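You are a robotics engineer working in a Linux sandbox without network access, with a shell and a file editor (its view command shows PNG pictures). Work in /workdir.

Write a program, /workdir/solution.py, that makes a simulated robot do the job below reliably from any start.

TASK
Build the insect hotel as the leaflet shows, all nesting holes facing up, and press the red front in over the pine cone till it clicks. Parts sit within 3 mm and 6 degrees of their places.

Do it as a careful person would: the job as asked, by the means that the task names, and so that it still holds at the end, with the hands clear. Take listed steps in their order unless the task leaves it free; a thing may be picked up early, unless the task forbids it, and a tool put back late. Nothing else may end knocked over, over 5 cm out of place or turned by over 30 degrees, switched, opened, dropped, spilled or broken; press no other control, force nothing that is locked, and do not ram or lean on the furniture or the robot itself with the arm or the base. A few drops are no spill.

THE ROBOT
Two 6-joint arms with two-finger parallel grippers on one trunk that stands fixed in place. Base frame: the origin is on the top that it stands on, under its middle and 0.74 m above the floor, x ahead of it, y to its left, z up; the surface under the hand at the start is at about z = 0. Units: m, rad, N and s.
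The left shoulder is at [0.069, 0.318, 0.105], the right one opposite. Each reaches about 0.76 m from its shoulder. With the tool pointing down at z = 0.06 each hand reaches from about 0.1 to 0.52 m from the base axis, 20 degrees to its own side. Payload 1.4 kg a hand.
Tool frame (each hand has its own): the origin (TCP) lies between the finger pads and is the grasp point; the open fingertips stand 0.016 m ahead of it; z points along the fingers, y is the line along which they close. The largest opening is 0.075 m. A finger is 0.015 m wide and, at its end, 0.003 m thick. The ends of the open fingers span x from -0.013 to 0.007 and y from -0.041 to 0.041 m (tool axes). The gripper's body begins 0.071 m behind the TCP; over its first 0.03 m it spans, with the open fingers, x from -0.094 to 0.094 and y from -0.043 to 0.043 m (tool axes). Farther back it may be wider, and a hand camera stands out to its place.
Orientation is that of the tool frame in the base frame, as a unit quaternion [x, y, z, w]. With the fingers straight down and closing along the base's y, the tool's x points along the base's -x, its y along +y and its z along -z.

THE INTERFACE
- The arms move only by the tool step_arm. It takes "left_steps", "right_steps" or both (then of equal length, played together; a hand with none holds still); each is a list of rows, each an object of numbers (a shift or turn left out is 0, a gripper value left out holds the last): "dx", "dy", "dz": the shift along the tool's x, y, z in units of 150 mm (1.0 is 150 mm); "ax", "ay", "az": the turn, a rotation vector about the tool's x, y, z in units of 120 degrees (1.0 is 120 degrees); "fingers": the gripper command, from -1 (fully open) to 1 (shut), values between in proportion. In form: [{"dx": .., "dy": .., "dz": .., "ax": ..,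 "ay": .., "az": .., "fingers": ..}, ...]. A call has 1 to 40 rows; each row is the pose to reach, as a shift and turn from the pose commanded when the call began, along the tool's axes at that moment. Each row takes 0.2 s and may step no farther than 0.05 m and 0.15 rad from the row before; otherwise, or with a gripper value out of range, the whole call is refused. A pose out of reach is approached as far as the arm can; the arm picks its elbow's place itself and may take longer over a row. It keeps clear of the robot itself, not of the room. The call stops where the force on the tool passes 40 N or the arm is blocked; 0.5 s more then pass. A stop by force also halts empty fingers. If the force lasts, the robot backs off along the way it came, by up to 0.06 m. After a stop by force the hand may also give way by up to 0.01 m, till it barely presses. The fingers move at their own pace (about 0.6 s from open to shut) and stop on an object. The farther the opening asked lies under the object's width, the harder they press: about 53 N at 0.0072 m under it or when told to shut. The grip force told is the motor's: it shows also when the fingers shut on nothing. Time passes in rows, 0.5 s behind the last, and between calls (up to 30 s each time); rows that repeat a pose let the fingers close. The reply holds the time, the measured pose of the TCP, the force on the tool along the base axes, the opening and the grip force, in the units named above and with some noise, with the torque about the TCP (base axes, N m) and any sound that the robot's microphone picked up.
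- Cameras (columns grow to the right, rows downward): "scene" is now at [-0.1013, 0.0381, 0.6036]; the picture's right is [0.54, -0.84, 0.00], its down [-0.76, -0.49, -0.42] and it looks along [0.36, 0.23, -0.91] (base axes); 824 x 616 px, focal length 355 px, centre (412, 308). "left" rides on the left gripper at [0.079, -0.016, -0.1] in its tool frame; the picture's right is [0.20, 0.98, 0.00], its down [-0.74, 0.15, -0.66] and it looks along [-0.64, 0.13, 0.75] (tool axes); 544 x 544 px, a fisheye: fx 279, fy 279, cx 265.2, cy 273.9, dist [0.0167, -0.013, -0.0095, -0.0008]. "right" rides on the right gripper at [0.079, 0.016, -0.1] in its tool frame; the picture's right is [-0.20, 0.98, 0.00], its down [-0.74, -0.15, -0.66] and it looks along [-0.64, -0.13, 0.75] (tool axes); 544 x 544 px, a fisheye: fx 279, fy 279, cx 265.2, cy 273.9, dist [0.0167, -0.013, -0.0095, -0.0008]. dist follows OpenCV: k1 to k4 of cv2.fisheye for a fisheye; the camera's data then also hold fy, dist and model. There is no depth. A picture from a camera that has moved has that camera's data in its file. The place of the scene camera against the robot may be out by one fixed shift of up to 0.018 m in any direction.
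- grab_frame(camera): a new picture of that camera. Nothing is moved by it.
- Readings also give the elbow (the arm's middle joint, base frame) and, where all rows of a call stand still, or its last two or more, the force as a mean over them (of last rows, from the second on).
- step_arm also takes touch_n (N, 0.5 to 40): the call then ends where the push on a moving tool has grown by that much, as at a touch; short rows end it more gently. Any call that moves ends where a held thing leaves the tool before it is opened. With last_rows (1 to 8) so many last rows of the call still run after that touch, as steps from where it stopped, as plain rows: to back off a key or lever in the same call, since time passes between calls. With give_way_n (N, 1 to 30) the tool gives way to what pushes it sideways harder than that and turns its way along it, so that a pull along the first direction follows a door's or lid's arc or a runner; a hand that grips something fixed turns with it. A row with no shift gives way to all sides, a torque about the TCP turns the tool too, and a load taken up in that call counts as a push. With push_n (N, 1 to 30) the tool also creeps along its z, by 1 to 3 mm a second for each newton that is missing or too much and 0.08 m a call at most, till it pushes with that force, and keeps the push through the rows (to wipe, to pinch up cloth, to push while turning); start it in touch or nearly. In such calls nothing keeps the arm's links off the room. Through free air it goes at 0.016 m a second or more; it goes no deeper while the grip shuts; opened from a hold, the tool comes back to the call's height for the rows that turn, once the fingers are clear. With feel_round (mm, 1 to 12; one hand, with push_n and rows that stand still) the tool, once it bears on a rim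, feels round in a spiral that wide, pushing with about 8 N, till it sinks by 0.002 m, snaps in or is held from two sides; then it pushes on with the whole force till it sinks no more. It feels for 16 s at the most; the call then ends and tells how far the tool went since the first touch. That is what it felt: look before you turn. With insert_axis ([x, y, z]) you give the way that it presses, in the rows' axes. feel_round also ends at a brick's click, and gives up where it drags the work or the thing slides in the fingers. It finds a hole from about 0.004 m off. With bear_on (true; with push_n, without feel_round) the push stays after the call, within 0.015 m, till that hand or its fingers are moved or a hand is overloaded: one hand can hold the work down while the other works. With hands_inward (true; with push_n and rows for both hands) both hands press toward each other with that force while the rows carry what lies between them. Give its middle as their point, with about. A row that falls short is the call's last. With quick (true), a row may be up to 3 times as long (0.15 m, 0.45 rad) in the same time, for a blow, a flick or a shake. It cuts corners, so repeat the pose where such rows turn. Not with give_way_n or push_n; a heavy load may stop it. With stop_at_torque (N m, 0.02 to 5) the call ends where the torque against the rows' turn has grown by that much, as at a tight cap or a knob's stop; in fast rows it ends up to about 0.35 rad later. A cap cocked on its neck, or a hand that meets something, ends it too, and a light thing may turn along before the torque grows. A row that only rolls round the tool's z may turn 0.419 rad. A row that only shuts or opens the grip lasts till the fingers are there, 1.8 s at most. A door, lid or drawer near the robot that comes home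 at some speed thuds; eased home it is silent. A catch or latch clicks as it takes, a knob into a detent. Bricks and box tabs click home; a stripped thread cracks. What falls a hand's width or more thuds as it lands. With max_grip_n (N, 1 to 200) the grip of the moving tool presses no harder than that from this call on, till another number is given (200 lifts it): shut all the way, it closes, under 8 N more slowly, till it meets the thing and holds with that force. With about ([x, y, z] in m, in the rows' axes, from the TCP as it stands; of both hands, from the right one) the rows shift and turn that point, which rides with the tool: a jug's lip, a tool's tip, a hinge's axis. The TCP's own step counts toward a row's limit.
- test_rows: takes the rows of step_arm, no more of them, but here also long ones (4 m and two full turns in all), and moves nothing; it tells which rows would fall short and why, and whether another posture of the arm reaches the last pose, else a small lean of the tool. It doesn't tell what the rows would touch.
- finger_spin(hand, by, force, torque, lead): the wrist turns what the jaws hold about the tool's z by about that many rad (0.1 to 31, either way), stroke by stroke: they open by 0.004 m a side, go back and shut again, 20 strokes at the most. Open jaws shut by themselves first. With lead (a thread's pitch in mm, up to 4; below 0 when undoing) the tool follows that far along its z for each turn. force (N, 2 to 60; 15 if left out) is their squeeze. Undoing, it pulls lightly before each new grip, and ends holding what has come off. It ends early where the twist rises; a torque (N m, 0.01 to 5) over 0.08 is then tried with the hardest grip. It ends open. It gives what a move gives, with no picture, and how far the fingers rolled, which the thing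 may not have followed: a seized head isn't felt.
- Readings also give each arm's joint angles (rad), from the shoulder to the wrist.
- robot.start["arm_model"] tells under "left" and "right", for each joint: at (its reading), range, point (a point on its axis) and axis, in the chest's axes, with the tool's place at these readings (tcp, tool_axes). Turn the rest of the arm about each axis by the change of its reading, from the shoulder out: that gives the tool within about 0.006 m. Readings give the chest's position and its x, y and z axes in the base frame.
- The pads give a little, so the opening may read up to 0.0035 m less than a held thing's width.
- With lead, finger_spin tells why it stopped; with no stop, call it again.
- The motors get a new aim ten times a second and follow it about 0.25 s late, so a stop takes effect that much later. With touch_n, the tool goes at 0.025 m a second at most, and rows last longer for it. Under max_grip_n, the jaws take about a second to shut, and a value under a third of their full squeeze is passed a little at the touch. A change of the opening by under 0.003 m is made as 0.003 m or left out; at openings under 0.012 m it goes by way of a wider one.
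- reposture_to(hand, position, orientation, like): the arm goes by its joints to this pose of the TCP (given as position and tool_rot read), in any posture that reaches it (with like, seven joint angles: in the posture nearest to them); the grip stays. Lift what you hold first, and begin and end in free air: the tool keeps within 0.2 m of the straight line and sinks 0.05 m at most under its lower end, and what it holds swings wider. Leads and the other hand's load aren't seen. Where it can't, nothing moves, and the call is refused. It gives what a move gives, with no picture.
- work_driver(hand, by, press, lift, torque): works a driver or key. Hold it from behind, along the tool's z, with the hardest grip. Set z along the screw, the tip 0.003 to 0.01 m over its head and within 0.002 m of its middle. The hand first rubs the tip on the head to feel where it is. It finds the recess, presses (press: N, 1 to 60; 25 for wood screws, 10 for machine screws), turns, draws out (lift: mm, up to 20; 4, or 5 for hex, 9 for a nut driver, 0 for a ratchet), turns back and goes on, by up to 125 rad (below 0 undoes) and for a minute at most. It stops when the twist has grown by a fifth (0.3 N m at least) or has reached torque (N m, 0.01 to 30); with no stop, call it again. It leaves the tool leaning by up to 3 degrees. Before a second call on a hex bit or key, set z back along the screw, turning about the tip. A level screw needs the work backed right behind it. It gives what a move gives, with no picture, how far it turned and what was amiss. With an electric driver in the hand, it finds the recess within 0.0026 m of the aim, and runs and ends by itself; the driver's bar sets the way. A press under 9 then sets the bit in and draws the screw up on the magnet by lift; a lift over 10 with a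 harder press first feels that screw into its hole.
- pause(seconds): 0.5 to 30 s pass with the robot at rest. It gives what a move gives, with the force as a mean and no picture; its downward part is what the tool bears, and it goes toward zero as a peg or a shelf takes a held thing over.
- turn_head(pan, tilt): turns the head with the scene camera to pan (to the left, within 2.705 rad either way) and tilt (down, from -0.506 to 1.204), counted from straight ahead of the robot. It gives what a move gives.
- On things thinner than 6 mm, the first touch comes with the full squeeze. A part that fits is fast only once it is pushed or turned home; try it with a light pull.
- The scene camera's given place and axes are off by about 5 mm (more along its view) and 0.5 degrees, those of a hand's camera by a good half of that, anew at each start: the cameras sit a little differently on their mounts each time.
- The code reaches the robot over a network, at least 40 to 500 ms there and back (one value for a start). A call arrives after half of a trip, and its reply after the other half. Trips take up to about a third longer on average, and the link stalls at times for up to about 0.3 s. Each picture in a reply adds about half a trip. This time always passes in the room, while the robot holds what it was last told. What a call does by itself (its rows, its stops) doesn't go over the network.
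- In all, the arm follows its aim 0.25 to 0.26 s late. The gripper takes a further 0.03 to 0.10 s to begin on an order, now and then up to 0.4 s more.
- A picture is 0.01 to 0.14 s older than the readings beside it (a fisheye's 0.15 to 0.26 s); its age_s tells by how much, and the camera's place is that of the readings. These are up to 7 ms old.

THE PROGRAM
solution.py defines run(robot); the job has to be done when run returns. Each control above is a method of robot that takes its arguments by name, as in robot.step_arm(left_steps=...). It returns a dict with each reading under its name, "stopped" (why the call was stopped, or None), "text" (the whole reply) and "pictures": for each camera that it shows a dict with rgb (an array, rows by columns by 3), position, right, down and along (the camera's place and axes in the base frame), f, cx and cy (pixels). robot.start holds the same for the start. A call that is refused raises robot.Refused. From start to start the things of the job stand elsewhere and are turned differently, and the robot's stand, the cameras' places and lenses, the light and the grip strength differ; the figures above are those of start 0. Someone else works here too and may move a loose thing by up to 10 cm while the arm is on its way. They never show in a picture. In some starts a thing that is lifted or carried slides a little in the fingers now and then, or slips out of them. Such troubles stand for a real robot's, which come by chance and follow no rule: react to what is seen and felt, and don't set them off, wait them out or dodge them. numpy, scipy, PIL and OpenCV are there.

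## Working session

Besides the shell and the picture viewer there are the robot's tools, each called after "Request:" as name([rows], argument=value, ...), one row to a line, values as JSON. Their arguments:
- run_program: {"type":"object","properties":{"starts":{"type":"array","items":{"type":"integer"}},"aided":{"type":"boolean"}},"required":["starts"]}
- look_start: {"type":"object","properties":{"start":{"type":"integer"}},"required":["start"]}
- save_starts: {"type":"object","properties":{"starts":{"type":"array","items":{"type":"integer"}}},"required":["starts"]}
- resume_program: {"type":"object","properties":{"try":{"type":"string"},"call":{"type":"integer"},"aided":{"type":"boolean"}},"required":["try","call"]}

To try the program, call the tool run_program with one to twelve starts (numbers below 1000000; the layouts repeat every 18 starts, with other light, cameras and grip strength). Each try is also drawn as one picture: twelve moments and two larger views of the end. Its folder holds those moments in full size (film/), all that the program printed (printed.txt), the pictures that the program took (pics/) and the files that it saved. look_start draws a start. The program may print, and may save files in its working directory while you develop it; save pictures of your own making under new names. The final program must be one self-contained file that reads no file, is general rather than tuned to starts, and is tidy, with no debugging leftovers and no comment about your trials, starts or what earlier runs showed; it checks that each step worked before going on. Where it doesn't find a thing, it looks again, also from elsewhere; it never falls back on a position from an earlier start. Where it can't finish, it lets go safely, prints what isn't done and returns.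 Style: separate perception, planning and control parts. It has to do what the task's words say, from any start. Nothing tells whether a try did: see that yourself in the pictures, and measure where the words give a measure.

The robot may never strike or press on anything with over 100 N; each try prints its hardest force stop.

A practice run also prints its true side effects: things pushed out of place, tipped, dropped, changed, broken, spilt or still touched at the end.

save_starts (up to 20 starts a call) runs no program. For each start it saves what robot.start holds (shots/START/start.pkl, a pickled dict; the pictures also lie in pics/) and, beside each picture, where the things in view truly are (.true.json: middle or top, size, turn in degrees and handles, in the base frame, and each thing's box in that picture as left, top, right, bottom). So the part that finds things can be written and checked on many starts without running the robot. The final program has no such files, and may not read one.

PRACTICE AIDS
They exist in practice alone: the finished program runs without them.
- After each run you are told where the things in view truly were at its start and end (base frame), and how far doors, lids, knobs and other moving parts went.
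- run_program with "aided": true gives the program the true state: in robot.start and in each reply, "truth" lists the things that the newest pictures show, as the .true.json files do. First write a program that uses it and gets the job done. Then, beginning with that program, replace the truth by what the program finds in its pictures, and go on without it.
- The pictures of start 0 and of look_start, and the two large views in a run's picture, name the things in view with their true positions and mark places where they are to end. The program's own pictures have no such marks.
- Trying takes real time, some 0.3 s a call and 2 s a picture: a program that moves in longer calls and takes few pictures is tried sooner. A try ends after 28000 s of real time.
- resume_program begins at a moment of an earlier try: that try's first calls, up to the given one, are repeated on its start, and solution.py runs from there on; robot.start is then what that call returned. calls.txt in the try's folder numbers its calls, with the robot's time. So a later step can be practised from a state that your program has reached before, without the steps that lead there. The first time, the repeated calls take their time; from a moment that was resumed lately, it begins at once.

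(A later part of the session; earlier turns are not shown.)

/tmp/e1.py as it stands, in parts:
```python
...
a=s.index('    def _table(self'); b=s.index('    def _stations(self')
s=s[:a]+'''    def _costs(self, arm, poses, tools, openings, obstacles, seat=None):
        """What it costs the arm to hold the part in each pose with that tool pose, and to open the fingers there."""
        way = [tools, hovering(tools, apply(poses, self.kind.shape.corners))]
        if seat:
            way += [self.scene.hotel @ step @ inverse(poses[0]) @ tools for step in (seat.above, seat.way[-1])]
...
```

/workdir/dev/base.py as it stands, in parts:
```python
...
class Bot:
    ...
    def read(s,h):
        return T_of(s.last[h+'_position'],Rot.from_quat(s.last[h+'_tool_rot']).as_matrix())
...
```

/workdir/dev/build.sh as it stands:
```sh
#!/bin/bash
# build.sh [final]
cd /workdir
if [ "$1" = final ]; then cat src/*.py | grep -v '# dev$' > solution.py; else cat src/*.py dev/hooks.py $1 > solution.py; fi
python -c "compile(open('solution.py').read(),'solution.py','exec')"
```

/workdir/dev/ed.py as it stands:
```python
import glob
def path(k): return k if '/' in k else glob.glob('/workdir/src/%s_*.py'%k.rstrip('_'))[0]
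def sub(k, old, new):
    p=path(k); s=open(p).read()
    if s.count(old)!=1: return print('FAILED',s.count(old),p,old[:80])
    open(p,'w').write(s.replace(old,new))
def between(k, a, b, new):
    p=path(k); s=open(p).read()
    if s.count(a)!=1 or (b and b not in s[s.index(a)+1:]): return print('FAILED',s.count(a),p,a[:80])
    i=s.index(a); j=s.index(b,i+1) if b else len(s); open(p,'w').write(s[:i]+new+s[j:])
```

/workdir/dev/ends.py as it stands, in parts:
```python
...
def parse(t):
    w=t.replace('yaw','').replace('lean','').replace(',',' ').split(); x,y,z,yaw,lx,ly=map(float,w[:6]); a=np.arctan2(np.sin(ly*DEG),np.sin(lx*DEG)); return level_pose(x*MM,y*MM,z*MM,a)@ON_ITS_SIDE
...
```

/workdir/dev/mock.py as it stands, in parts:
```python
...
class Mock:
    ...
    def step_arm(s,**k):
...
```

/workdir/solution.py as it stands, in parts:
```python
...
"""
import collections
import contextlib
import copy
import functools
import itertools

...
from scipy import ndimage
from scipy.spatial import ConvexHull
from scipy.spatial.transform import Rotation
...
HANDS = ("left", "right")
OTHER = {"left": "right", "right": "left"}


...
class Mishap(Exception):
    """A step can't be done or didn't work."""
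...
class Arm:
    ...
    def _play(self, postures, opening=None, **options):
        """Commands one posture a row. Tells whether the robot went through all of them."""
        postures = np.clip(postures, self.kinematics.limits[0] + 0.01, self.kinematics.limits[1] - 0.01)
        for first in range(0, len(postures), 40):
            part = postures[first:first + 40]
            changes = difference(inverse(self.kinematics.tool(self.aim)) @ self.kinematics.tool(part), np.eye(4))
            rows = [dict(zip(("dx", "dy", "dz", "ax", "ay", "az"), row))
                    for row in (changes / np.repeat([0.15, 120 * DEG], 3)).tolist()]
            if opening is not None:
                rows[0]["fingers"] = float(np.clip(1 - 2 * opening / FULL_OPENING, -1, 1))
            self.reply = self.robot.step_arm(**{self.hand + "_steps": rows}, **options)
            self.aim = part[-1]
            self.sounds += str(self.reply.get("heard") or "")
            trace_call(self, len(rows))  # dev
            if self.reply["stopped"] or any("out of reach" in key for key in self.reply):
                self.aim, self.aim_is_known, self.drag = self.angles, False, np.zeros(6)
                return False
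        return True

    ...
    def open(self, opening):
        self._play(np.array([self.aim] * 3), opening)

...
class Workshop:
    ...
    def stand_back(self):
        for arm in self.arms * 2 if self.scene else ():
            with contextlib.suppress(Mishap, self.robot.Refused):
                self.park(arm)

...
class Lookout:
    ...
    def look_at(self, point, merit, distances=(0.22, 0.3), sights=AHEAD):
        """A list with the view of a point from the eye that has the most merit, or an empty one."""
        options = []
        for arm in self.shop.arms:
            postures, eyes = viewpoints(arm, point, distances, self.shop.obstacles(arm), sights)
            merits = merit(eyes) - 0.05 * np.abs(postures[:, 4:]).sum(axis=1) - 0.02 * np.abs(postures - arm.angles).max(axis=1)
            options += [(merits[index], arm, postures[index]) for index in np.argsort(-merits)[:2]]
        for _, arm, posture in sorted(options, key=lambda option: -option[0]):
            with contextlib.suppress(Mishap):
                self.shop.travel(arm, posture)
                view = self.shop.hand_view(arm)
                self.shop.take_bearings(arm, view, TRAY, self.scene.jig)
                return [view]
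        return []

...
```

```bash
cd /workdir; cat src/c2_calibration.py src/c4_finder.py
```

```text
class Calibration:
    """Where an arm's tool and camera truly are for given joint readings, learnt from views of known shapes.

    Each link may be out by a small shift and turn, and the joints bend under the arm's weight.
    """

    MASSES = np.array([1.24, 0.85, 0.85, 0.6])
    UNEXPLAINED = np.diag([0.3 * MM] * 3 + [0.0015] * 3) ** 2

    def __init__(self, kinematics, mount):
        self.kinematics, self.mount = kinematics, mount
        links = np.tile([2 * MM] * 3 + [0.01] * 3, (7, 1))
        links[0, :3] = 12 * MM, 12 * MM, 4 * MM
        for joint, (axis, _) in enumerate(Kinematics.AXES):
            links[joint, 3 + axis] = 0.015 if joint < 3 else 0.035
        self.prior = np.diag(np.concatenate([links.ravel(), [1e-4, 0.003, 0.003, 0.015, 0.015, 1e-4]]) ** -2.0)
        self.information = self.prior
        self.errors = np.zeros(48)
        self.links = kinematics.links
        self.sightings = []

    def _weight_torques(self, angles):
        frames = self.kinematics.frames(angles)
        joints = frames[..., :3, 3]
        centres = np.stack([joints[..., pair, :].mean(axis=-2) for pair in ([1, 2], [2, 3], [4, 5], [5, 6])], axis=-2)
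        borne = self.MASSES * (np.arange(4) >= np.array([0, 0, 1, 2, 3, 4])[:, None])
        levers = borne @ centres - borne.sum(axis=1, keepdims=True) * joints[..., :6, :]
        return np.sum(np.cross(levers, [0, 0, -9.81]) * self.kinematics.axes(frames), axis=-1)

    def frames(self, angles):
        return self.kinematics.frames(angles + self.errors[42:] * self._weight_torques(angles), self.links)

    def tool(self, angles):
        return self.frames(angles)[..., -1, :, :]

    def camera(self, angles):
        return self.tool(angles) @ self.mount

    def angles(self, tool, rounds=4):
        """The readings at which the tool truly has this pose, or each of a stack; NaN if there are none."""
        ideal = angles = self.kinematics.angles(tool)
        for _ in range(rounds):
            angles = angles + ideal - self.kinematics.angles(self.tool(angles))
        return angles

    def _jacobian(self, angles):
        """How the camera's pose changes with each of the errors."""
        frames = self.frames(angles)
        levers = (frames[-1] @ self.mount)[:3, 3] - frames[:, :3, 3]
        columns = []
        for frame, lever in zip(frames, levers):
            axes = frame[:3, :3].T
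            columns += [np.hstack([axes, 0 * axes]), np.hstack([np.cross(axes, lever), axes])]
        axes = self.kinematics.axes(frames) * self._weight_torques(angles)[:, None]
        return np.vstack(columns + [np.hstack([np.cross(axes, levers[:6]), axes])]).T

    def certainty(self, angles):
        """The information about the camera's pose at these readings."""
        jacobian = self._jacobian(angles)
        return np.linalg.inv(jacobian @ np.linalg.solve(self.information, jacobian.T) + 9 * self.UNEXPLAINED)

    def learn(self, angles, camera, information):
        """Takes in one measured pose of the camera."""
        self.sightings.append((angles, camera, information @ np.linalg.inv(np.eye(6) + self.UNEXPLAINED @ information)))
        self.solve()

    def solve(self):
        for _ in range(3 if len(self.sightings) < 10 else 1):
            self.information, pull = self.prior.copy(), -self.prior @ self.errors
            for angles, camera, weight in self.sightings:
                miss, jacobian = difference(camera, self.camera(angles)), self._jacobian(angles)
                if len(self.sightings) > 6:
                    weight = weight / max(1.0, np.sqrt(miss @ weight @ miss / 16))
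                self.information += jacobian.T @ weight @ jacobian
                pull += jacobian.T @ weight @ miss
            self.errors = self.errors + np.linalg.solve(self.information, pull)
            self.links = self.kinematics.links @ nudged(np.eye(4), self.errors[:42].reshape(7, 6))


def best_views(views, shape, pose, others, count=4):
    """The views that show a shape best, from different sides."""
    points = apply(pose, shape.points[::1 + len(shape.points) // 20])
    sights = np.array([view.eye for view in views]) - pose[:3, 3]
    merits = np.array([view.shows(points, others).mean() ** 2 * view.focal[0] for view in views])
    merits *= (0.5 + unit(sights)[:, 2]) / np.linalg.norm(sights, axis=1)
    chosen = []
    while len(chosen) < count and merits.max() > 40:
        chosen.append(views[merits.argmax()])
        merits *= np.minimum(1, np.linalg.norm(unit(sights) - unit(sights[merits.argmax()]), axis=1) / 0.7)
    return chosen


def tints_within(kind, pose, views, others):
    """The tints that the views show where a part in this pose would be."""
    points = apply(pose, kind.inside)
    return np.vstack([view.tints(points[view.shows(points, others)]) for view in views])


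def judge_holes(within, around, colour):
    """From the colours within the expected holes and around them: 1 for holes, -1 for a plain face, else 0."""
    contrast = 1 - np.median(within[:, 0]) / max(around[:, 0].min(), 1e-3)
    return 1 if contrast > 0.3 else -int(contrast < 0.15 and has_colour(tints_of(around), colour).mean() > 0.5)


def judge_key(above, upon):
    """From the colours above a board's expected key and upon it: 1 for wood under green, -1 for one colour, else 0."""
    green, wooden = ([has_colour(tints_of(colours), colour).mean() > 0.6 for colours in (above, upon)]
                     for colour in (BOARD.colour, KEY_COLOUR))
    return 1 if green[0] and wooden[1] else -int(all(green) or all(wooden))


def shows_marks(kind, pose, views, others):
    """Whether the holes or the key are where this pose has them: 1 or more if surely so, -1 or less if surely not."""
    clear, spots = [], [apply(pose, marks + MM * np.array(kind.marked_face)) for marks in kind.marks]
    for view in views:
        sight = apply(inverse(pose), view.eye) - kind.marks[0].mean(axis=0)
        slant = unit(sight) @ kind.marked_face
        clearness = slant * view.focal[0] / np.linalg.norm(sight) * MM
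        if slant > 0.4 and clearness > 0.5:
            if min(view.shows(points, [*others, (kind.shape, pose)]).mean() for points in spots) > 0.45:
                clear.append((clearness, view))
    verdict = 0.0
    for clearness, view in sorted(clear, key=lambda item: -item[0])[:3]:
        fit = Fit(kind.shape, pose, [view], spread(3 * MM, 0.02), 6, others)
        dark, light = (view.colours(points[view.shows(points, others)])
                       for points in (apply(fit.pose, marks) for marks in kind.marks))
        if fit.support > 0.45 and len(dark) > 1 and len(light) > 2:
            answer = judge_key(dark, light) if kind is BOARD else judge_holes(dark, light, kind.colour)
            log("    marks", kind.name, pose, clearness, answer)  # dev
            verdict += clearness * answer * (2 if answer > 0 else min(clearness, 1))
    return verdict


def cone_axis(middle, views, others):
    """The direction from the pine cone's smooth base to its tip: the one round which its scales run in rings."""
    around = np.vstack([[0, 0, 1], Rotation.random(600, random_state=0).apply([0, 0, 1])])
    axes = around[(around[:, 2] == 1) | (np.abs(around[:, 2] + 0.15) < 0.65)]
    points, rings, scores = middle + 18 * MM * around, np.cross(axes[:, None], around), np.zeros(len(axes))
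    for view in views:
        seen = (around @ unit(view.eye - middle) > 0.5) & view.shows(points, others)
        if seen.sum() >= 20:
            pixels = view.project(points[seen])
            x, y = np.moveaxis(unit(view.project(points[seen] + MM * rings[:, seen]) - pixels + 1e-9), -1, 0)
            scores += np.sum(sample(view.edge_map(1.5), pixels[None]) * np.dstack([y * y - x * x, -2 * x * y]), axis=(1, 2))
            fine, coarse = (cv2.GaussianBlur(np.log(view.rgb[..., 1] + 5.0), (0, 0), blur) for blur in (0.7, 2))
            roughness = sample(cv2.GaussianBlur(np.abs(fine - coarse), (0, 0), 2), pixels[None])[0] + 1e-6
            scores += (axes @ around[seen].T < -0.85) @ (1.3 - 2 * roughness / np.percentile(roughness, 70))
    return axes[0 if scores[0] >= 0.3 * scores.max() else scores.argmax()]


def fit_cone(scene, place, views, others):
    """The fit of the pine cone near a place. It is nearly a ball, so its scales have to tell how it lies."""
    edged, pose = [view.for_edges_of(CONE) for view in views], shift(*place[:2], scene.ground(place[None])[0] - CONE.bottom)
    fit = search(CONE.shape, pose, edged, spread((6 * MM, 6 * MM, 0.5 * MM), 0.005), others, 2, 400)
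    x, y, z = cone_axis(fit.pose[:3, 3], views, others)
    if z == 1:
        return fit
    return Fit(CONE.shape, fit.pose @ turn(2, np.arctan2(y, x)) @ turn(1, np.arccos(z)), edged, spread(3 * MM, 0.02), 6, others)


def centre_cone(view, pose, others):
    """For a view from above, the pose near this one around which the cone's scales run in rings, and how clearly they do."""
    angles, radii = (values.ravel() for values in np.meshgrid(np.arange(36) * 10 * DEG, [3.1] * 4 + list(range(4, 16))))
    outward = np.column_stack([np.cos(angles), np.sin(angles), 0 * angles])
    rings = apply(pose, MM * (radii[:, None] * outward + np.outer(np.interp(radii, (7.7, 13.3, 18.3), (20.5, 15, 6)), [0, 0, 1])))
    tangents, shown = np.cross([0, 0, 1], outward) @ pose[:3, :3].T, view.shows(rings, others)
    if shown.mean() < 0.5:
        return pose, 0.0
    x, y = unit(view.project(rings + MM * tangents) - view.project(rings))[shown].T
    shifts = grid((-9 * MM, 9 * MM), (-20 * MM, 20 * MM), 0.3 * MM)
    edges = sample(view.edge_map(0.7), view.project(shifts[:, None] + rings[shown]))
    scores = np.sum(edges * np.column_stack([y * y - x * x, -2 * x * y]), axis=2).mean(axis=1)
    return shift(*shifts[scores.argmax()]) @ pose, scores.max()


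class Finder:
    """Finds parts in a set of views: colours that agree from all sides propose places, edges confirm them."""

    CORNER, CELL, CELLS = np.array([-0.27, -0.62, 0.004]), np.array([0.007, 0.007, 0.012]), (80, 178, 8)
    RESTING, LEANING = spread((7 * MM, 7 * MM, 0.3 * MM), (0.005, 0.005, 0.1)), spread(6 * MM, 0.17)

    def __init__(self, scene, views):
        self.scene, self.views = scene, views
        self.points = apply(scene.jig, self.CORNER + self.CELL * np.indices(self.CELLS).reshape(3, -1).T)
        known = [apply(pose, shape.points) for shape, pose in scene.shapes()]
        known += [apply(scene.jig, solid.corners) for solid in TRAY.solids[1:]]
        self.samples = []
        for view in views:
            cells = np.flatnonzero(np.linalg.norm(self.points - view.eye, axis=1) < (2 if view.fisheye is None else 0.42))
            cells = cells[view.shows(self.points[cells], [(HOTEL_BULK, scene.hotel)])]
            x, y, z = unit(view.eye - self.points[cells]).T
            sides = np.where(z > 0.9, 6, np.round(np.arctan2(y, x) * 3 / np.pi) % 6).astype(np.uint8)
            self.samples.append((sides, cells.astype(np.int32), view.tints(self.points[cells]).astype(np.float16),
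                                 view.in_line_with(self.points[cells], known)))

    def _agreement(self, kind):
        """A function that tells for points of the room from what share of the sides they show the colour of such a part."""
        seen, matched = np.zeros((2, 7, len(self.points)), np.float32)
        for sides, cells, tints, explained in self.samples:
            seen[sides, cells] += 1
            matched[sides, cells] += np.minimum(likeness(tints.astype(np.float32), kind), 1 - 0.55 * explained)
        agreement = (matched / seen.clip(1)).sum(axis=0) / ((seen > 0).sum(axis=0) + 0.3)
        likely = np.flatnonzero(agreement > 0.3)
        agreement[likely[self.scene.occupied(self.points[likely], -2 * MM)]] = 0.2

        def at(points):
            cells = (apply(inverse(self.scene.jig), points) - self.CORNER) / self.CELL
            return ndimage.map_coordinates(agreement.reshape(self.CELLS), np.moveaxis(cells, -1, 0), order=1, mode="nearest")

        return at

    def _resting(self, kind, at):
        """Poses at rest on the ground in which the part would fill cells of its colour, the best first."""
        poses, scores = [], []
        around = apply(turn(2, np.arange(4) * np.pi / 2), [[kind.shape.radius / 5, 0, 0]])[:, 0]
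        for rest in kind.rests[:3]:
            places = self.points[::self.CELLS[2]].copy()
            places[:, 2] = self.scene.ground(places) - apply(rest, kind.shape.corners)[:, 2].min()
            places = places[at(places[:, None] + around).max(axis=1) > 0.47]
            for yaw in np.arange(0, kind.period(rest), min(15 * DEG, 7 * MM / kind.shape.radius)):
                poses.append(nudged(turn(2, yaw) @ rest, np.hstack([places, 0 * places])))
                scores.append(at(apply(poses[-1], kind.inside)).mean(axis=1) * (1.06 if kind is BOARD and rest is UPRIGHT else 1))
        poses, scores = np.concatenate(poses), np.concatenate(scores)
        return poses[np.argsort(-scores)[:np.count_nonzero(scores > 0.42)]]

    def _tumbled(self, kind, at):
        """As _resting, for a part that leans or lies on others: random poses, each improved by small changes."""
        random, distances = np.random.default_rng(0), np.linalg.norm(self.points - self.scene.lost_at[kind], axis=1)
        places = self.points[np.argsort(2 * np.maximum(distances, 0.12) - at(self.points))[:1000]]

        def scores(poses):
            lowest = apply(poses, kind.shape.corners)[..., 2].min(axis=-1)
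            return at(apply(poses, kind.inside)).mean(axis=-1) * (lowest > -2 * MM) - lowest

        turns = Rotation.random(20000, random_state=0).as_rotvec()
        poses = nudged(np.eye(4), np.hstack([random.choice(places, len(turns)), turns]))
        poses = poses[np.argsort(-scores(poses))[:400]]
        for step in np.linspace(1, 0.3, 40):
            changed = nudged(poses, random.normal(0, step * np.repeat([5 * MM, 0.15], 3), (len(poses), 6)))
            poses = np.where((scores(changed) > scores(poses))[:, None, None], changed, poses)
        return poses[np.argsort(-scores(poses))[:np.count_nonzero(scores(poses) > 0.55)]]

    def _examine(self, kind, poses, starts, prior):
        """The best fit that starts from any of these neighbouring proposals, and its merit."""
        others = self.scene.shapes()
        views = best_views(self.views, kind.shape, poses[0], others)
        if not views:
            return poses[0], 0.0
        edged = [view.for_edges_of(kind) for view in views]
        fits = [fit_cone(self.scene, poses[0, :3, 3], views, others)] if kind is CONE else []
        while len(poses) and len(fits) < starts and kind is not CONE:
            fits.append(search(kind.shape, poses[0], edged, prior, others, tries=1, samples=500))
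            poses = poses[kind.mismatch(poses, poses[0]) > 16 * MM]
        fit = max(fits, key=lambda fit: fit.support)
        slope = self.scene.slope(fit.pose[:3, 3], kind.shape.radius)
        if not kind.scaly and (fit.support < 0.75 if slope.any() else 0.35 < fit.support < 0.5):
            fits = [Fit(kind.shape, other.pose, edged, self.LEANING, 12, others) for other in fits]
            best = max(fits, key=lambda other: other.support)
            tipped = nudged(fit.pose, np.outer([0.2, 0.4], [0, 0, 0.01, *unit(np.cross(slope, [0, 0, 1]))]))
            fits += [search(kind.shape, start, edged, self.LEANING, others, 2, 2000) for start in (best.pose, *tipped)
                     if best.support < 0.7]
            fit = max([fit] + fits, key=lambda other: other.support + 0.06 * (other is fit))
        purity = likeness(tints_within(kind, fit.pose, views, others), kind)
        solid = has_colour(tints_within(kind, fit.pose, self.views, others), ANY_PART)
        if not len(purity):
            return fit.pose, 0.0
        log("  examined", kind.name, fit.pose, fit.support, purity.mean(), solid.mean())  # dev
        merit = fit.support * min(1.0, purity.mean() / 0.65) * min(1.0, solid.mean() / 0.9)
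        return fit.pose, merit * (1.0 if len(views) > 1 else 0.48)

    def _accept(self, kind, pose):
        """Takes a part into the scene, unless something else is known to be in its place."""
        if self.scene.missing(kind) and self.scene.occupied(apply(pose, kind.inside), 1 * MM).mean() < 0.1:
            self.scene.things.append(Thing(kind, pose))

    def _candidates(self, kind):
        """Yields fitted poses with their merit, for as long as such a part is missing."""
        at, is_stray = self._agreement(kind), kind in self.scene.lost_at and kind is not CONE
        for propose, places, starts, prior in ((self._resting, 2 * self.scene.missing(kind) + 8, 4, self.RESTING),
                                               (self._tumbled, 3, 20, self.LEANING))[:1 + is_stray]:
            poses = propose(kind, at) if self.scene.missing(kind) else []
            for _ in range(places):
                if len(poses) and self.scene.missing(kind):
                    near = np.linalg.norm(poses[:, :2, 3] - poses[0, :2, 3], axis=1) < 20 * MM
                    pose, merit = self._examine(kind, poses[near], starts, prior)
                    inside = kind.shape.distance(apply(inverse(pose) @ poses, kind.inside[:12])) < 4 * MM
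                    poses = poses[~(near | inside.any(axis=1) & (merit > 0.48))]
                    yield pose, merit

    def find(self, kind):
        """Adds to the scene what it finds of the missing parts of this kind. Returns places that deserve a closer look."""
        doubtful = []
        for pose, merit in self._candidates(kind):
            if merit > 0.6:
                self._accept(kind, pose)
            elif merit > 0.25:
                doubtful.append((merit, pose))
        doubtful.sort(key=lambda item: -item[0])
        for merit, pose in doubtful:
            if merit > 0.48:
                self._accept(kind, pose)
        return [pose[:3, 3] for merit, pose in doubtful if merit <= 0.48 and self.scene.missing(kind)]

    def find_in_the_hotel(self, kind):
        """Looks for a part that has fallen into or onto the hotel, where only its edges can tell it from the wood."""
        scene, others, obstacles = self.scene, self.scene.shapes(), Obstacles(self.scene.bodies())
        places = grid((-0.045, 0.12), (-0.066, 0.07), 0.012)
        places = apply(scene.hotel, places[HOTEL_BULK.distance(places + [0, 0, 0.03]) < -0.015])
        views, poses = best_views(self.views, HOTEL_BULK, scene.hotel, (), 3), []
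        for rest in kind.rests[:3]:
            for yaw in np.arange(0, kind.period(rest), 22.5 * DEG):
                poses.append(nudged(turn(2, yaw) @ rest, np.hstack([places, 0 * places])))
                ground = obstacles.height(apply(poses[-1], 0.8 * kind.inside), 0).max(axis=1)
                poses[-1][:, 2, 3] = ground - apply(rest, kind.shape.corners)[:, 2].min()
        poses, finds = np.concatenate(poses), []
        scores = [sum(edge_score(view, kind.shape, pose[None], 3.0, others)[0] for view in views) for pose in poses]
        poses = poses[np.argsort(scores)[::-1]]
        while len(poses) and len(finds) < 30:
            pose, merit = self._examine(kind, poses[:1], 1, self.LEANING)
            finds.append((merit * (scene.occupied(apply(pose, kind.inside), MM, HOTEL).mean() < 0.1), pose))
            poses = poses[kind.mismatch(poses, poses[0]) > 16 * MM]
        merit, pose = max(finds, key=lambda find: find[0])
        log("in the hotel", kind.name, pose, merit, np.sort([find[0] for find in finds])[-5:])  # dev
        if merit > 0.58:
            scene.things.append(Thing(kind, pose))
```

```bash
cd /workdir; python - <<'E'
exec(open('/workdir/dev/ed.py').read())
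sub('a_','OTHER = {"left": "right", "right": "left"}\n','')
sub('e_','''            self.reply = self.robot.step_arm(**{self.hand + "_steps": rows}, **options)
''','''            try:
                self.reply = self.robot.step_arm(**{self.hand + "_steps": rows}, **options)
            except self.robot.Refused as refusal:
                raise Mishap(f"a move of the {self.hand} arm was refused") from refusal
''')
sub('f1','with contextlib.suppress(Mishap, self.robot.Refused):','with contextlib.suppress(Mishap):')
E
grep -n "OTHER" dev/*.py | head -3; bash dev/build.sh final; python -m pyflakes solution.py 2>&1 | head -3; wc solution.py; awk '{l=length($0); if(l>120)a++; if(l>125)b++; if(l>130)c++} END{print a,b,c}' solution.py
python - <<'E'
import ast,re,collections
s=open('/workdir/solution.py').read(); t=ast.parse(s)
words=collections.Counter(re.findall(r'[A-Za-z_]\w*',re.sub(r'""".*?"""','',s,flags=re.S)))
names=set()
for n in ast.walk(t):
    if isinstance(n,(ast.FunctionDef,ast.ClassDef)): names.add(n.name)
    if isinstance(n,ast.Name) and isinstance(n.ctx,ast.Store): names.add(n.id)
    if isinstance(n,ast.Attribute) and isinstance(n.ctx,ast.Store): names.add(n.attr)
    if isinstance(n,ast.arg): names.add(n.arg)
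print([n for n in names if words[n]<2])
for f in ast.walk(t):
    if isinstance(f,ast.FunctionDef):
        st={n.id for n in ast.walk(f) if isinstance(n,ast.Name) and isinstance(n.ctx,ast.Store)}|{a.arg for a in f.args.args}
        ld={n.id for n in ast.walk(f) if isinstance(n,ast.Name) and isinstance(n.ctx,ast.Load)}
        if st-ld-{'_','self'}: print(f.name,st-ld-{'_','self'})
import builtins
defined=names|set(dir(builtins))|{'np','cv2','ndimage','ConvexHull','Rotation','collections','contextlib','copy','functools','itertools'}|{h.name for h in ast.walk(t) if isinstance(h,ast.ExceptHandler)}
print('undefined',{n.id for n in ast.walk(t) if isinstance(n,ast.Name)}-defined)
attrs_l={n.attr for n in ast.walk(t) if isinstance(n,ast.Attribute) and isinstance(n.ctx,ast.Load)}
print('attr never read',{n.attr for n in ast.walk(t) if isinstance(n,ast.Attribute) and isinstance(n.ctx,ast.Store)}-attrs_l)
E
awk 'length($0)>125{print NR": "$0}' solution.py | cut -c1-170
```

```text
python3.13: No module named pyflakes
  2503  16180 134785 solution.py
63 24 1
['run']
undefined set()
attr never read set()
361:     strips = [(244, (-800, y - 80)), (max(x, 244), (y - 80, y + 80)), (244, (y + 80, 800))] if x > 244 else [(244, (-800, 800))]
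409:         return 2 * np.pi / len(self.symmetries) if abs(rest[2, 2]) > 0.5 else np.pi * (1 if len(self.shape.solids) == 1 else 2)
465:              marks=[[hole[:3] for hole in BRICK_HOLES], [(11.6 * i, 11.6 * j, 34) for i in range(-1, 2) for j in range(-2, 3)]],
549:          [(4, -4, 4, -12, 9), (4, -4, -6, -12, 9), (-8, 4, -6, -12, 9), (-5, 8, -6, -12, 9), (-7, 7, -8, -3, 2), (-4, 4, -16)],
699:     return np.where(looks_scaly(tints) if kind.scaly else has_colour(tints, kind.colour), 1.0, 0.4 * has_colour(tints, ANY_PART))
726:         self.salience = peak * here ** 2 / (here ** 2 + 25.0) * np.sqrt(here / strength.max(axis=1, keepdims=True).clip(1e-6))
1107:     return Fit(CONE.shape, fit.pose @ turn(2, np.arctan2(y, x)) @ turn(1, np.arccos(z)), edged, spread(3 * MM, 0.02), 6, others)
1114:     rings = apply(pose, MM * (radii[:, None] * outward + np.outer(np.interp(radii, (7.7, 13.3, 18.3), (20.5, 15, 6)), [0, 0, 1])))
1171:                 scores.append(at(apply(poses[-1], kind.inside)).mean(axis=1) * (1.06 if kind is BOARD and rest is UPRIGHT else 1))
1379:         grade = functools.lru_cache(None)(lambda first, second: self._grade(np.array(first), np.array(second), [start, goal]))
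1399:             options = self.arm.model.angles(nudged(tool, [[0, 0, height, *(lean * across)] for lean in np.arange(0, 0.8, 0.1)]))
1550:             chosen = np.argwhere((tools[..., 2, 2] < -0.3) & (scoops | (np.abs(tools[..., 2, 1]) < (0.75 if without else 0.55))))
1581:                     stations += [make_pose(place) @ pose for place in free[spread_out(free, middle, 40 if turns > 2 else 14)]]
1595:                 best = Leg(thing, self.arms[arm], symmetry @ self.kind.grasps[grasp], width, min(width + clearance, FULL_OPENING),
1773:             postures += list(self.model.angles(nudged(start, np.outer(np.arange(1, count + 1) / count, difference(tool, start)))))
1872:         chosen = spread_out(postures * [2, 1, 1, 1, 1.5, 0.7], np.argmax(eyes[:, 2] - 0.1 * np.abs(postures[:, 4:]).sum(axis=1)), 8)
1934:             merits = merit(eyes) - 0.05 * np.abs(postures[:, 4:]).sum(axis=1) - 0.02 * np.abs(postures - arm.angles).max(axis=1)
1985:             thing.pose, thing.ends_known = fit_cone(self.scene, thing.position, views, others).pose if views else thing.pose, True
2026:             fit = search(kind.shape, thing.pose, edged, spread((6 * MM, 6 * MM, lean / 15), (lean, lean, 0.1)), others, 3, 1500)
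2112:                 scales.append(looks_scaly(tints_within(CONE, pose, [view], self.scene.shapes(thing))).sum() / len(CONE.inside))
2176:             leg = stray.kind is not seat.kind and stray.troubles < 6 and self.planner(stray.kind).aside(stray, stray.position)
2264:             has_its_key_on_top = thing.kind is BOARD and thing.pose[2, 2] > 0.9 and abs(arm.opening - leg.width - 7 * MM) < 2 * MM
2288:         return self.shop.obstacles(arm, arm.held).headroom(apply(arm.tool @ arm.grip, arm.held.kind.shape.points), 1) + 4 * MM
2348:         arm.glide([self.reachable(arm, hover, rises) for rises in ((0, -0.005, -0.01), (0.02, 0.01, 0, -0.005, -0.01))], 5 * MM)
```

```bash
cd /workdir; cp -r src bak/src_prewrap; cat > dev/wrap.py <<'E'
import tokenize,io,glob,ast
W=120
for p in sorted(glob.glob('/workdir/src/*.py')):
    src=open(p).read(); before=ast.dump(ast.parse(src)); skip=set()
    while True:
        L=src.split('\n'); long=[i for i,l in enumerate(L) if len(l)>W and not l.endswith('# dev') and l not in skip]
        if not long: break
        i=long[0]; stack=[]; c=[]; prev=None
        for t in tokenize.generate_tokens(io.StringIO(src).readline):
            if t.start[0]==i+1 and stack and prev and prev.end[0]==i+1 and t.type!=tokenize.NL:
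                kind=0 if t.string=='for' else 1 if prev.string==',' else 0.5 if t.string in('if','else','and','or') else 2 if t.string in('+','-','|','&','*','@') and L[i][t.end[1]:t.end[1]+1]==' ' else None
                ind=stack[-1]+1; a=L[i][:t.start[1]].rstrip(); b=' '*ind+L[i][t.start[1]:]
                if kind is not None and len(a)<=W and len(b)<=W and t.start[1]-ind>12 and ind<70: c.append((len(stack)*3+kind,-len(a) if len(b.strip())>14 else 0,a,b))
            if t.type==tokenize.OP and t.string in '([{': stack.append(t.start[1])
            if t.type==tokenize.OP and t.string in ')]}': stack.pop()
            prev=t
        if not c or min(c)[0]>8: skip.add(L[i]); print(p[13:15],L[i]); continue
        _,_,a,b=min(c); L[i:i+1]=[a,b]; src='\n'.join(L)
    assert ast.dump(ast.parse(src))==before; open(p,'w').write(src)
E
python dev/wrap.py; diff -r bak/src_prewrap src | grep '^>' | cut -c3-
```

```text
b_     """The space behind the mat, where leaflet and boxes stand, in the jig's axes. It has a bay that reaches to (x, y)."""
b_         return 2 * np.pi / len(self.symmetries) if abs(rest[2, 2]) > 0.5 else np.pi * (1 if len(self.shape.solids) == 1 else 2)
b_     """One end, turned so that an edge leads, slides along the wall into its groove. Then the other end seeks its own."""
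b_          [(4, -4, 4, -12, 9), (4, -4, -6, -12, 9), (-8, 4, -6, -12, 9), (-5, 8, -6, -12, 9), (-7, 7, -8, -3, 2), (-4, 4, -16)],
c1         self.salience = peak * here ** 2 / (here ** 2 + 25.0) * np.sqrt(here / strength.max(axis=1, keepdims=True).clip(1e-6))
c3         return np.linalg.norm(error[:2, 3]) < thing.seat.slack and error[2, 3] < 4 * MM and error[2, 2] > np.cos(8 * DEG)
c4     """For a view from above, the pose near this one around which the cone's scales run in rings, and how clearly they do."""
c4         """A function that tells for points of the room from what share of the sides they show the colour of such a part."""
c4         """Adds to the scene what it finds of the missing parts of this kind. Returns places that deserve a closer look."""
d1             options = self.arm.model.angles(nudged(tool, [[0, 0, height, *(lean * across)] for lean in np.arange(0, 0.8, 0.1)]))
d2     """Tool poses that have the tips of the shut fingers at this point and a flank of them facing along the level normal."""
e_             postures += list(self.model.angles(nudged(start, np.outer(np.arange(1, count + 1) / count, difference(tool, start)))))
f1             merits = merit(eyes) - 0.05 * np.abs(postures[:, 4:]).sum(axis=1) - 0.02 * np.abs(postures - arm.angles).max(axis=1)
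f1         """Forgets the loose parts that this view doesn't show in their places, unless they were found there again before."""
f1         """Measures how the part sits between the fingers, unless its outline is too ragged. Tells whether all is well."""
f1         """Copies of the views that show the hotel, each with the pose that follows from it. The last one is measured now."""
f1         """The pose of the cone in its pocket, or None if it isn't there. If it shows no rings, it is taken to be lying."""
f1                 scales.append(looks_scaly(tints_within(CONE, pose, [view], self.scene.shapes(thing))).sum() / len(CONE.inside))
f2             leg = stray.kind is not seat.kind and stray.troubles < 6 and self.planner(stray.kind).aside(stray, stray.position)
f2         """A leg that takes the lying cone to a station, or None. If need be, it is taken as the ball that it nearly is."""
f2             has_its_key_on_top = thing.kind is BOARD and thing.pose[2, 2] > 0.9 and abs(arm.opening - leg.width - 7 * MM) < 2 * MM
f2         pose = self.lookout.look_down_on_cone(thing) if thing.kind is CONE else self.lookout.look_into_hotel(thing, views)
f2         """Stands the cone on the floor, since no wall guides it and it would hop if dropped. Tells whether it got there.
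    strips = [(244, (-800, y - 80)), (max(x, 244), (y - 80, y + 80)),
              (244, (y + 80, 800))] if x > 244 else [(244, (-800, 800))]
    return [box((front + 0.42 * height, 600), ys, (0, height + 20)) for front, ys in strips
            for height in range(0, 330, 20)]
        grasps = [(make_pose(MM * np.array(point)) @ closing[axis] @ turn(2, yaw) @ turn(1, np.pi - pitch)
                   @ inverse(PINCH),
        self.at_thin_edge = (self.widths < 9
                             * MM) & (shape.distance(apply(self.grasps, behind_the_pads)) > 0).all(axis=1)
                  turned_body([(8, 2), (8, 18)], sides=16)]
                 + [box((x - 1.8, x + 1.8), ys, (0, 2.05)) for x, *ys in slots])
            marks=[[(radius * np.cos(a), radius * np.sin(a), 34) for a in np.arange(12) * 30 * DEG]
                   for radius in (2, 9)])
             marks=[[hole[:3] for hole in BRICK_HOLES],
                    [(11.6 * i, 11.6 * j, 34) for i in range(-1, 2) for j in range(-2, 3)]],
             marks=[[(x, -4.3, 27) for x in (-6, -2, 2, 6)],
                    [(5 * side, -11.3, z) for side in SIDES for z in (-8, 2, 12)]],
           (9 * eave, -7, -5, 6 * eave, 0, 1.5), (9 * eave, -7, -6, 6 * eave, 0, -1.5),
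           (6 * eave, -5, -9), (0, -3, -16)]
    return np.where(looks_scaly(tints) if kind.scaly
                    else has_colour(tints, kind.colour), 1.0, 0.4 * has_colour(tints, ANY_PART))
        crease = np.sum(sight * shape.first[self.chosen],
                        axis=1) * np.sum(sight * shape.second[self.chosen], axis=1) > 0
        corners = apply(inverse(self.jig),
                        np.vstack([self.jig[None, :3, 3], *(thing.corners for thing in self.loose())]))
        place = places[(wooden >= wooden.max() - 0.03)
                       & (np.linalg.norm(places - places[wooden.argmax()], axis=1) < 0.08)]
        fit = search(HOTEL, make_pose(place.mean(axis=0)), [view],
                     spread((0.02, 0.02, 0.01), (0.01, 0.01, 0.12)), tries=10)
            scores += np.sum(sample(view.edge_map(1.5), pixels[None]) * np.dstack([y * y - x * x, -2 * x * y]),
                             axis=(1, 2))
    edged, pose = [view.for_edges_of(CONE)
                   for view in views], shift(*place[:2], scene.ground(place[None])[0] - CONE.bottom)
    return Fit(CONE.shape, fit.pose @ turn(2, np.arctan2(y, x)) @ turn(1, np.arccos(z)), edged,
               spread(3 * MM, 0.02), 6, others)
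    rings = apply(pose, MM * (radii[:, None] * outward
                              + np.outer(np.interp(radii, (7.7, 13.3, 18.3), (20.5, 15, 6)), [0, 0, 1])))
            cells = np.flatnonzero(np.linalg.norm(self.points - view.eye,
                                                  axis=1) < (2 if view.fisheye is None else 0.42))
            return ndimage.map_coordinates(agreement.reshape(self.CELLS), np.moveaxis(cells, -1, 0), order=1,
                                           mode="nearest")
                scores.append(at(apply(poses[-1], kind.inside)).mean(axis=1)
                              * (1.06 if kind is BOARD and rest is UPRIGHT else 1))
    from_shoulder = distance_from_box(apply(inverse(frames[..., 1, :, :]), points), (-40, -30, -100),
                                      (17, 30, 17)) - 28 * MM
    return np.minimum(arm.kinematics.margin(postures),
                      np.min([from_link, from_shoulder, from_foot], axis=(0, -1)) / 0.15)
        grade = functools.lru_cache(None)(lambda first,
                                          second: self._grade(np.array(first), np.array(second), [start, goal]))
        vias += [posture - change
                 for change in ([0, 0.3, 0, 0, 0, 0], [0, 0.2, 0.3, -0.3, 0, 0], [0, 0.3, 0.4, 0, 0, 0])]
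            chosen = np.argwhere((tools[..., 2, 2] < -0.3)
                                 & (scoops | (np.abs(tools[..., 2, 1]) < (0.75 if without else 0.55))))
                openings = np.where(scoops[index], FULL_OPENING,
                                    np.minimum(kind.widths[grasp] + clearance, FULL_OPENING))
                    stations += [make_pose(place) @ pose
                                 for place in free[spread_out(free, middle, 40 if turns > 2 else 14)]]
                best = Leg(thing, self.arms[arm], symmetry @ self.kind.grasps[grasp], width,
                           min(width + clearance, FULL_OPENING),
            onward = np.minimum(self._table(doubts, self.CLEARANCES[0], thing).min(axis=(0, 2, 3)),
                                12).mean() + 5 * length
        parked = [apply(frames[joint], shape.corners)
                  for joint, shape in [*ARM_LINKS, (-1, gripper_shape(FULL_OPENING))]]
        chosen = spread_out(postures * [2, 1, 1, 1, 1.5, 0.7],
                            np.argmax(eyes[:, 2] - 0.1 * np.abs(postures[:, 4:]).sum(axis=1)), 8)
            arm.model.learn(view.angles, pose @ inverse(fit.pose) @ view.pose,
                            carried(fit.information, pose, view.pose))
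                doubtful[:] = [place for kind in KINDS if self.scene.missing(kind)
                               for place in finder.find(kind)[:2] * 2]
            thing.pose, thing.ends_known = fit_cone(self.scene, thing.position, views,
                                                    others).pose if views else thing.pose, True
            fit = search(kind.shape, thing.pose, edged, spread((6 * MM, 6 * MM, lean / 15), (lean, lean, 0.1)),
                         others, 3, 1500)
            sights, repeats = eyes - thing.position, sum(np.linalg.norm(eyes - view.eye, axis=1) < 0.04
                                                         for view in views)
        return self.shop.obstacles(arm, arm.held).headroom(apply(arm.tool @ arm.grip, arm.held.kind.shape.points),
                                                           1) + 4 * MM
        arm.glide([self.reachable(arm, hover, rises) for rises in ((0, -0.005, -0.01), (0.02, 0.01, 0, -0.005, -0.01))],
                  5 * MM)
        circle = [nudged(end, [7 * MM * np.cos(a), 7 * MM * np.sin(a), height - a * MM / 2, 0, 0, 0])
                  for a in range(13)]
```

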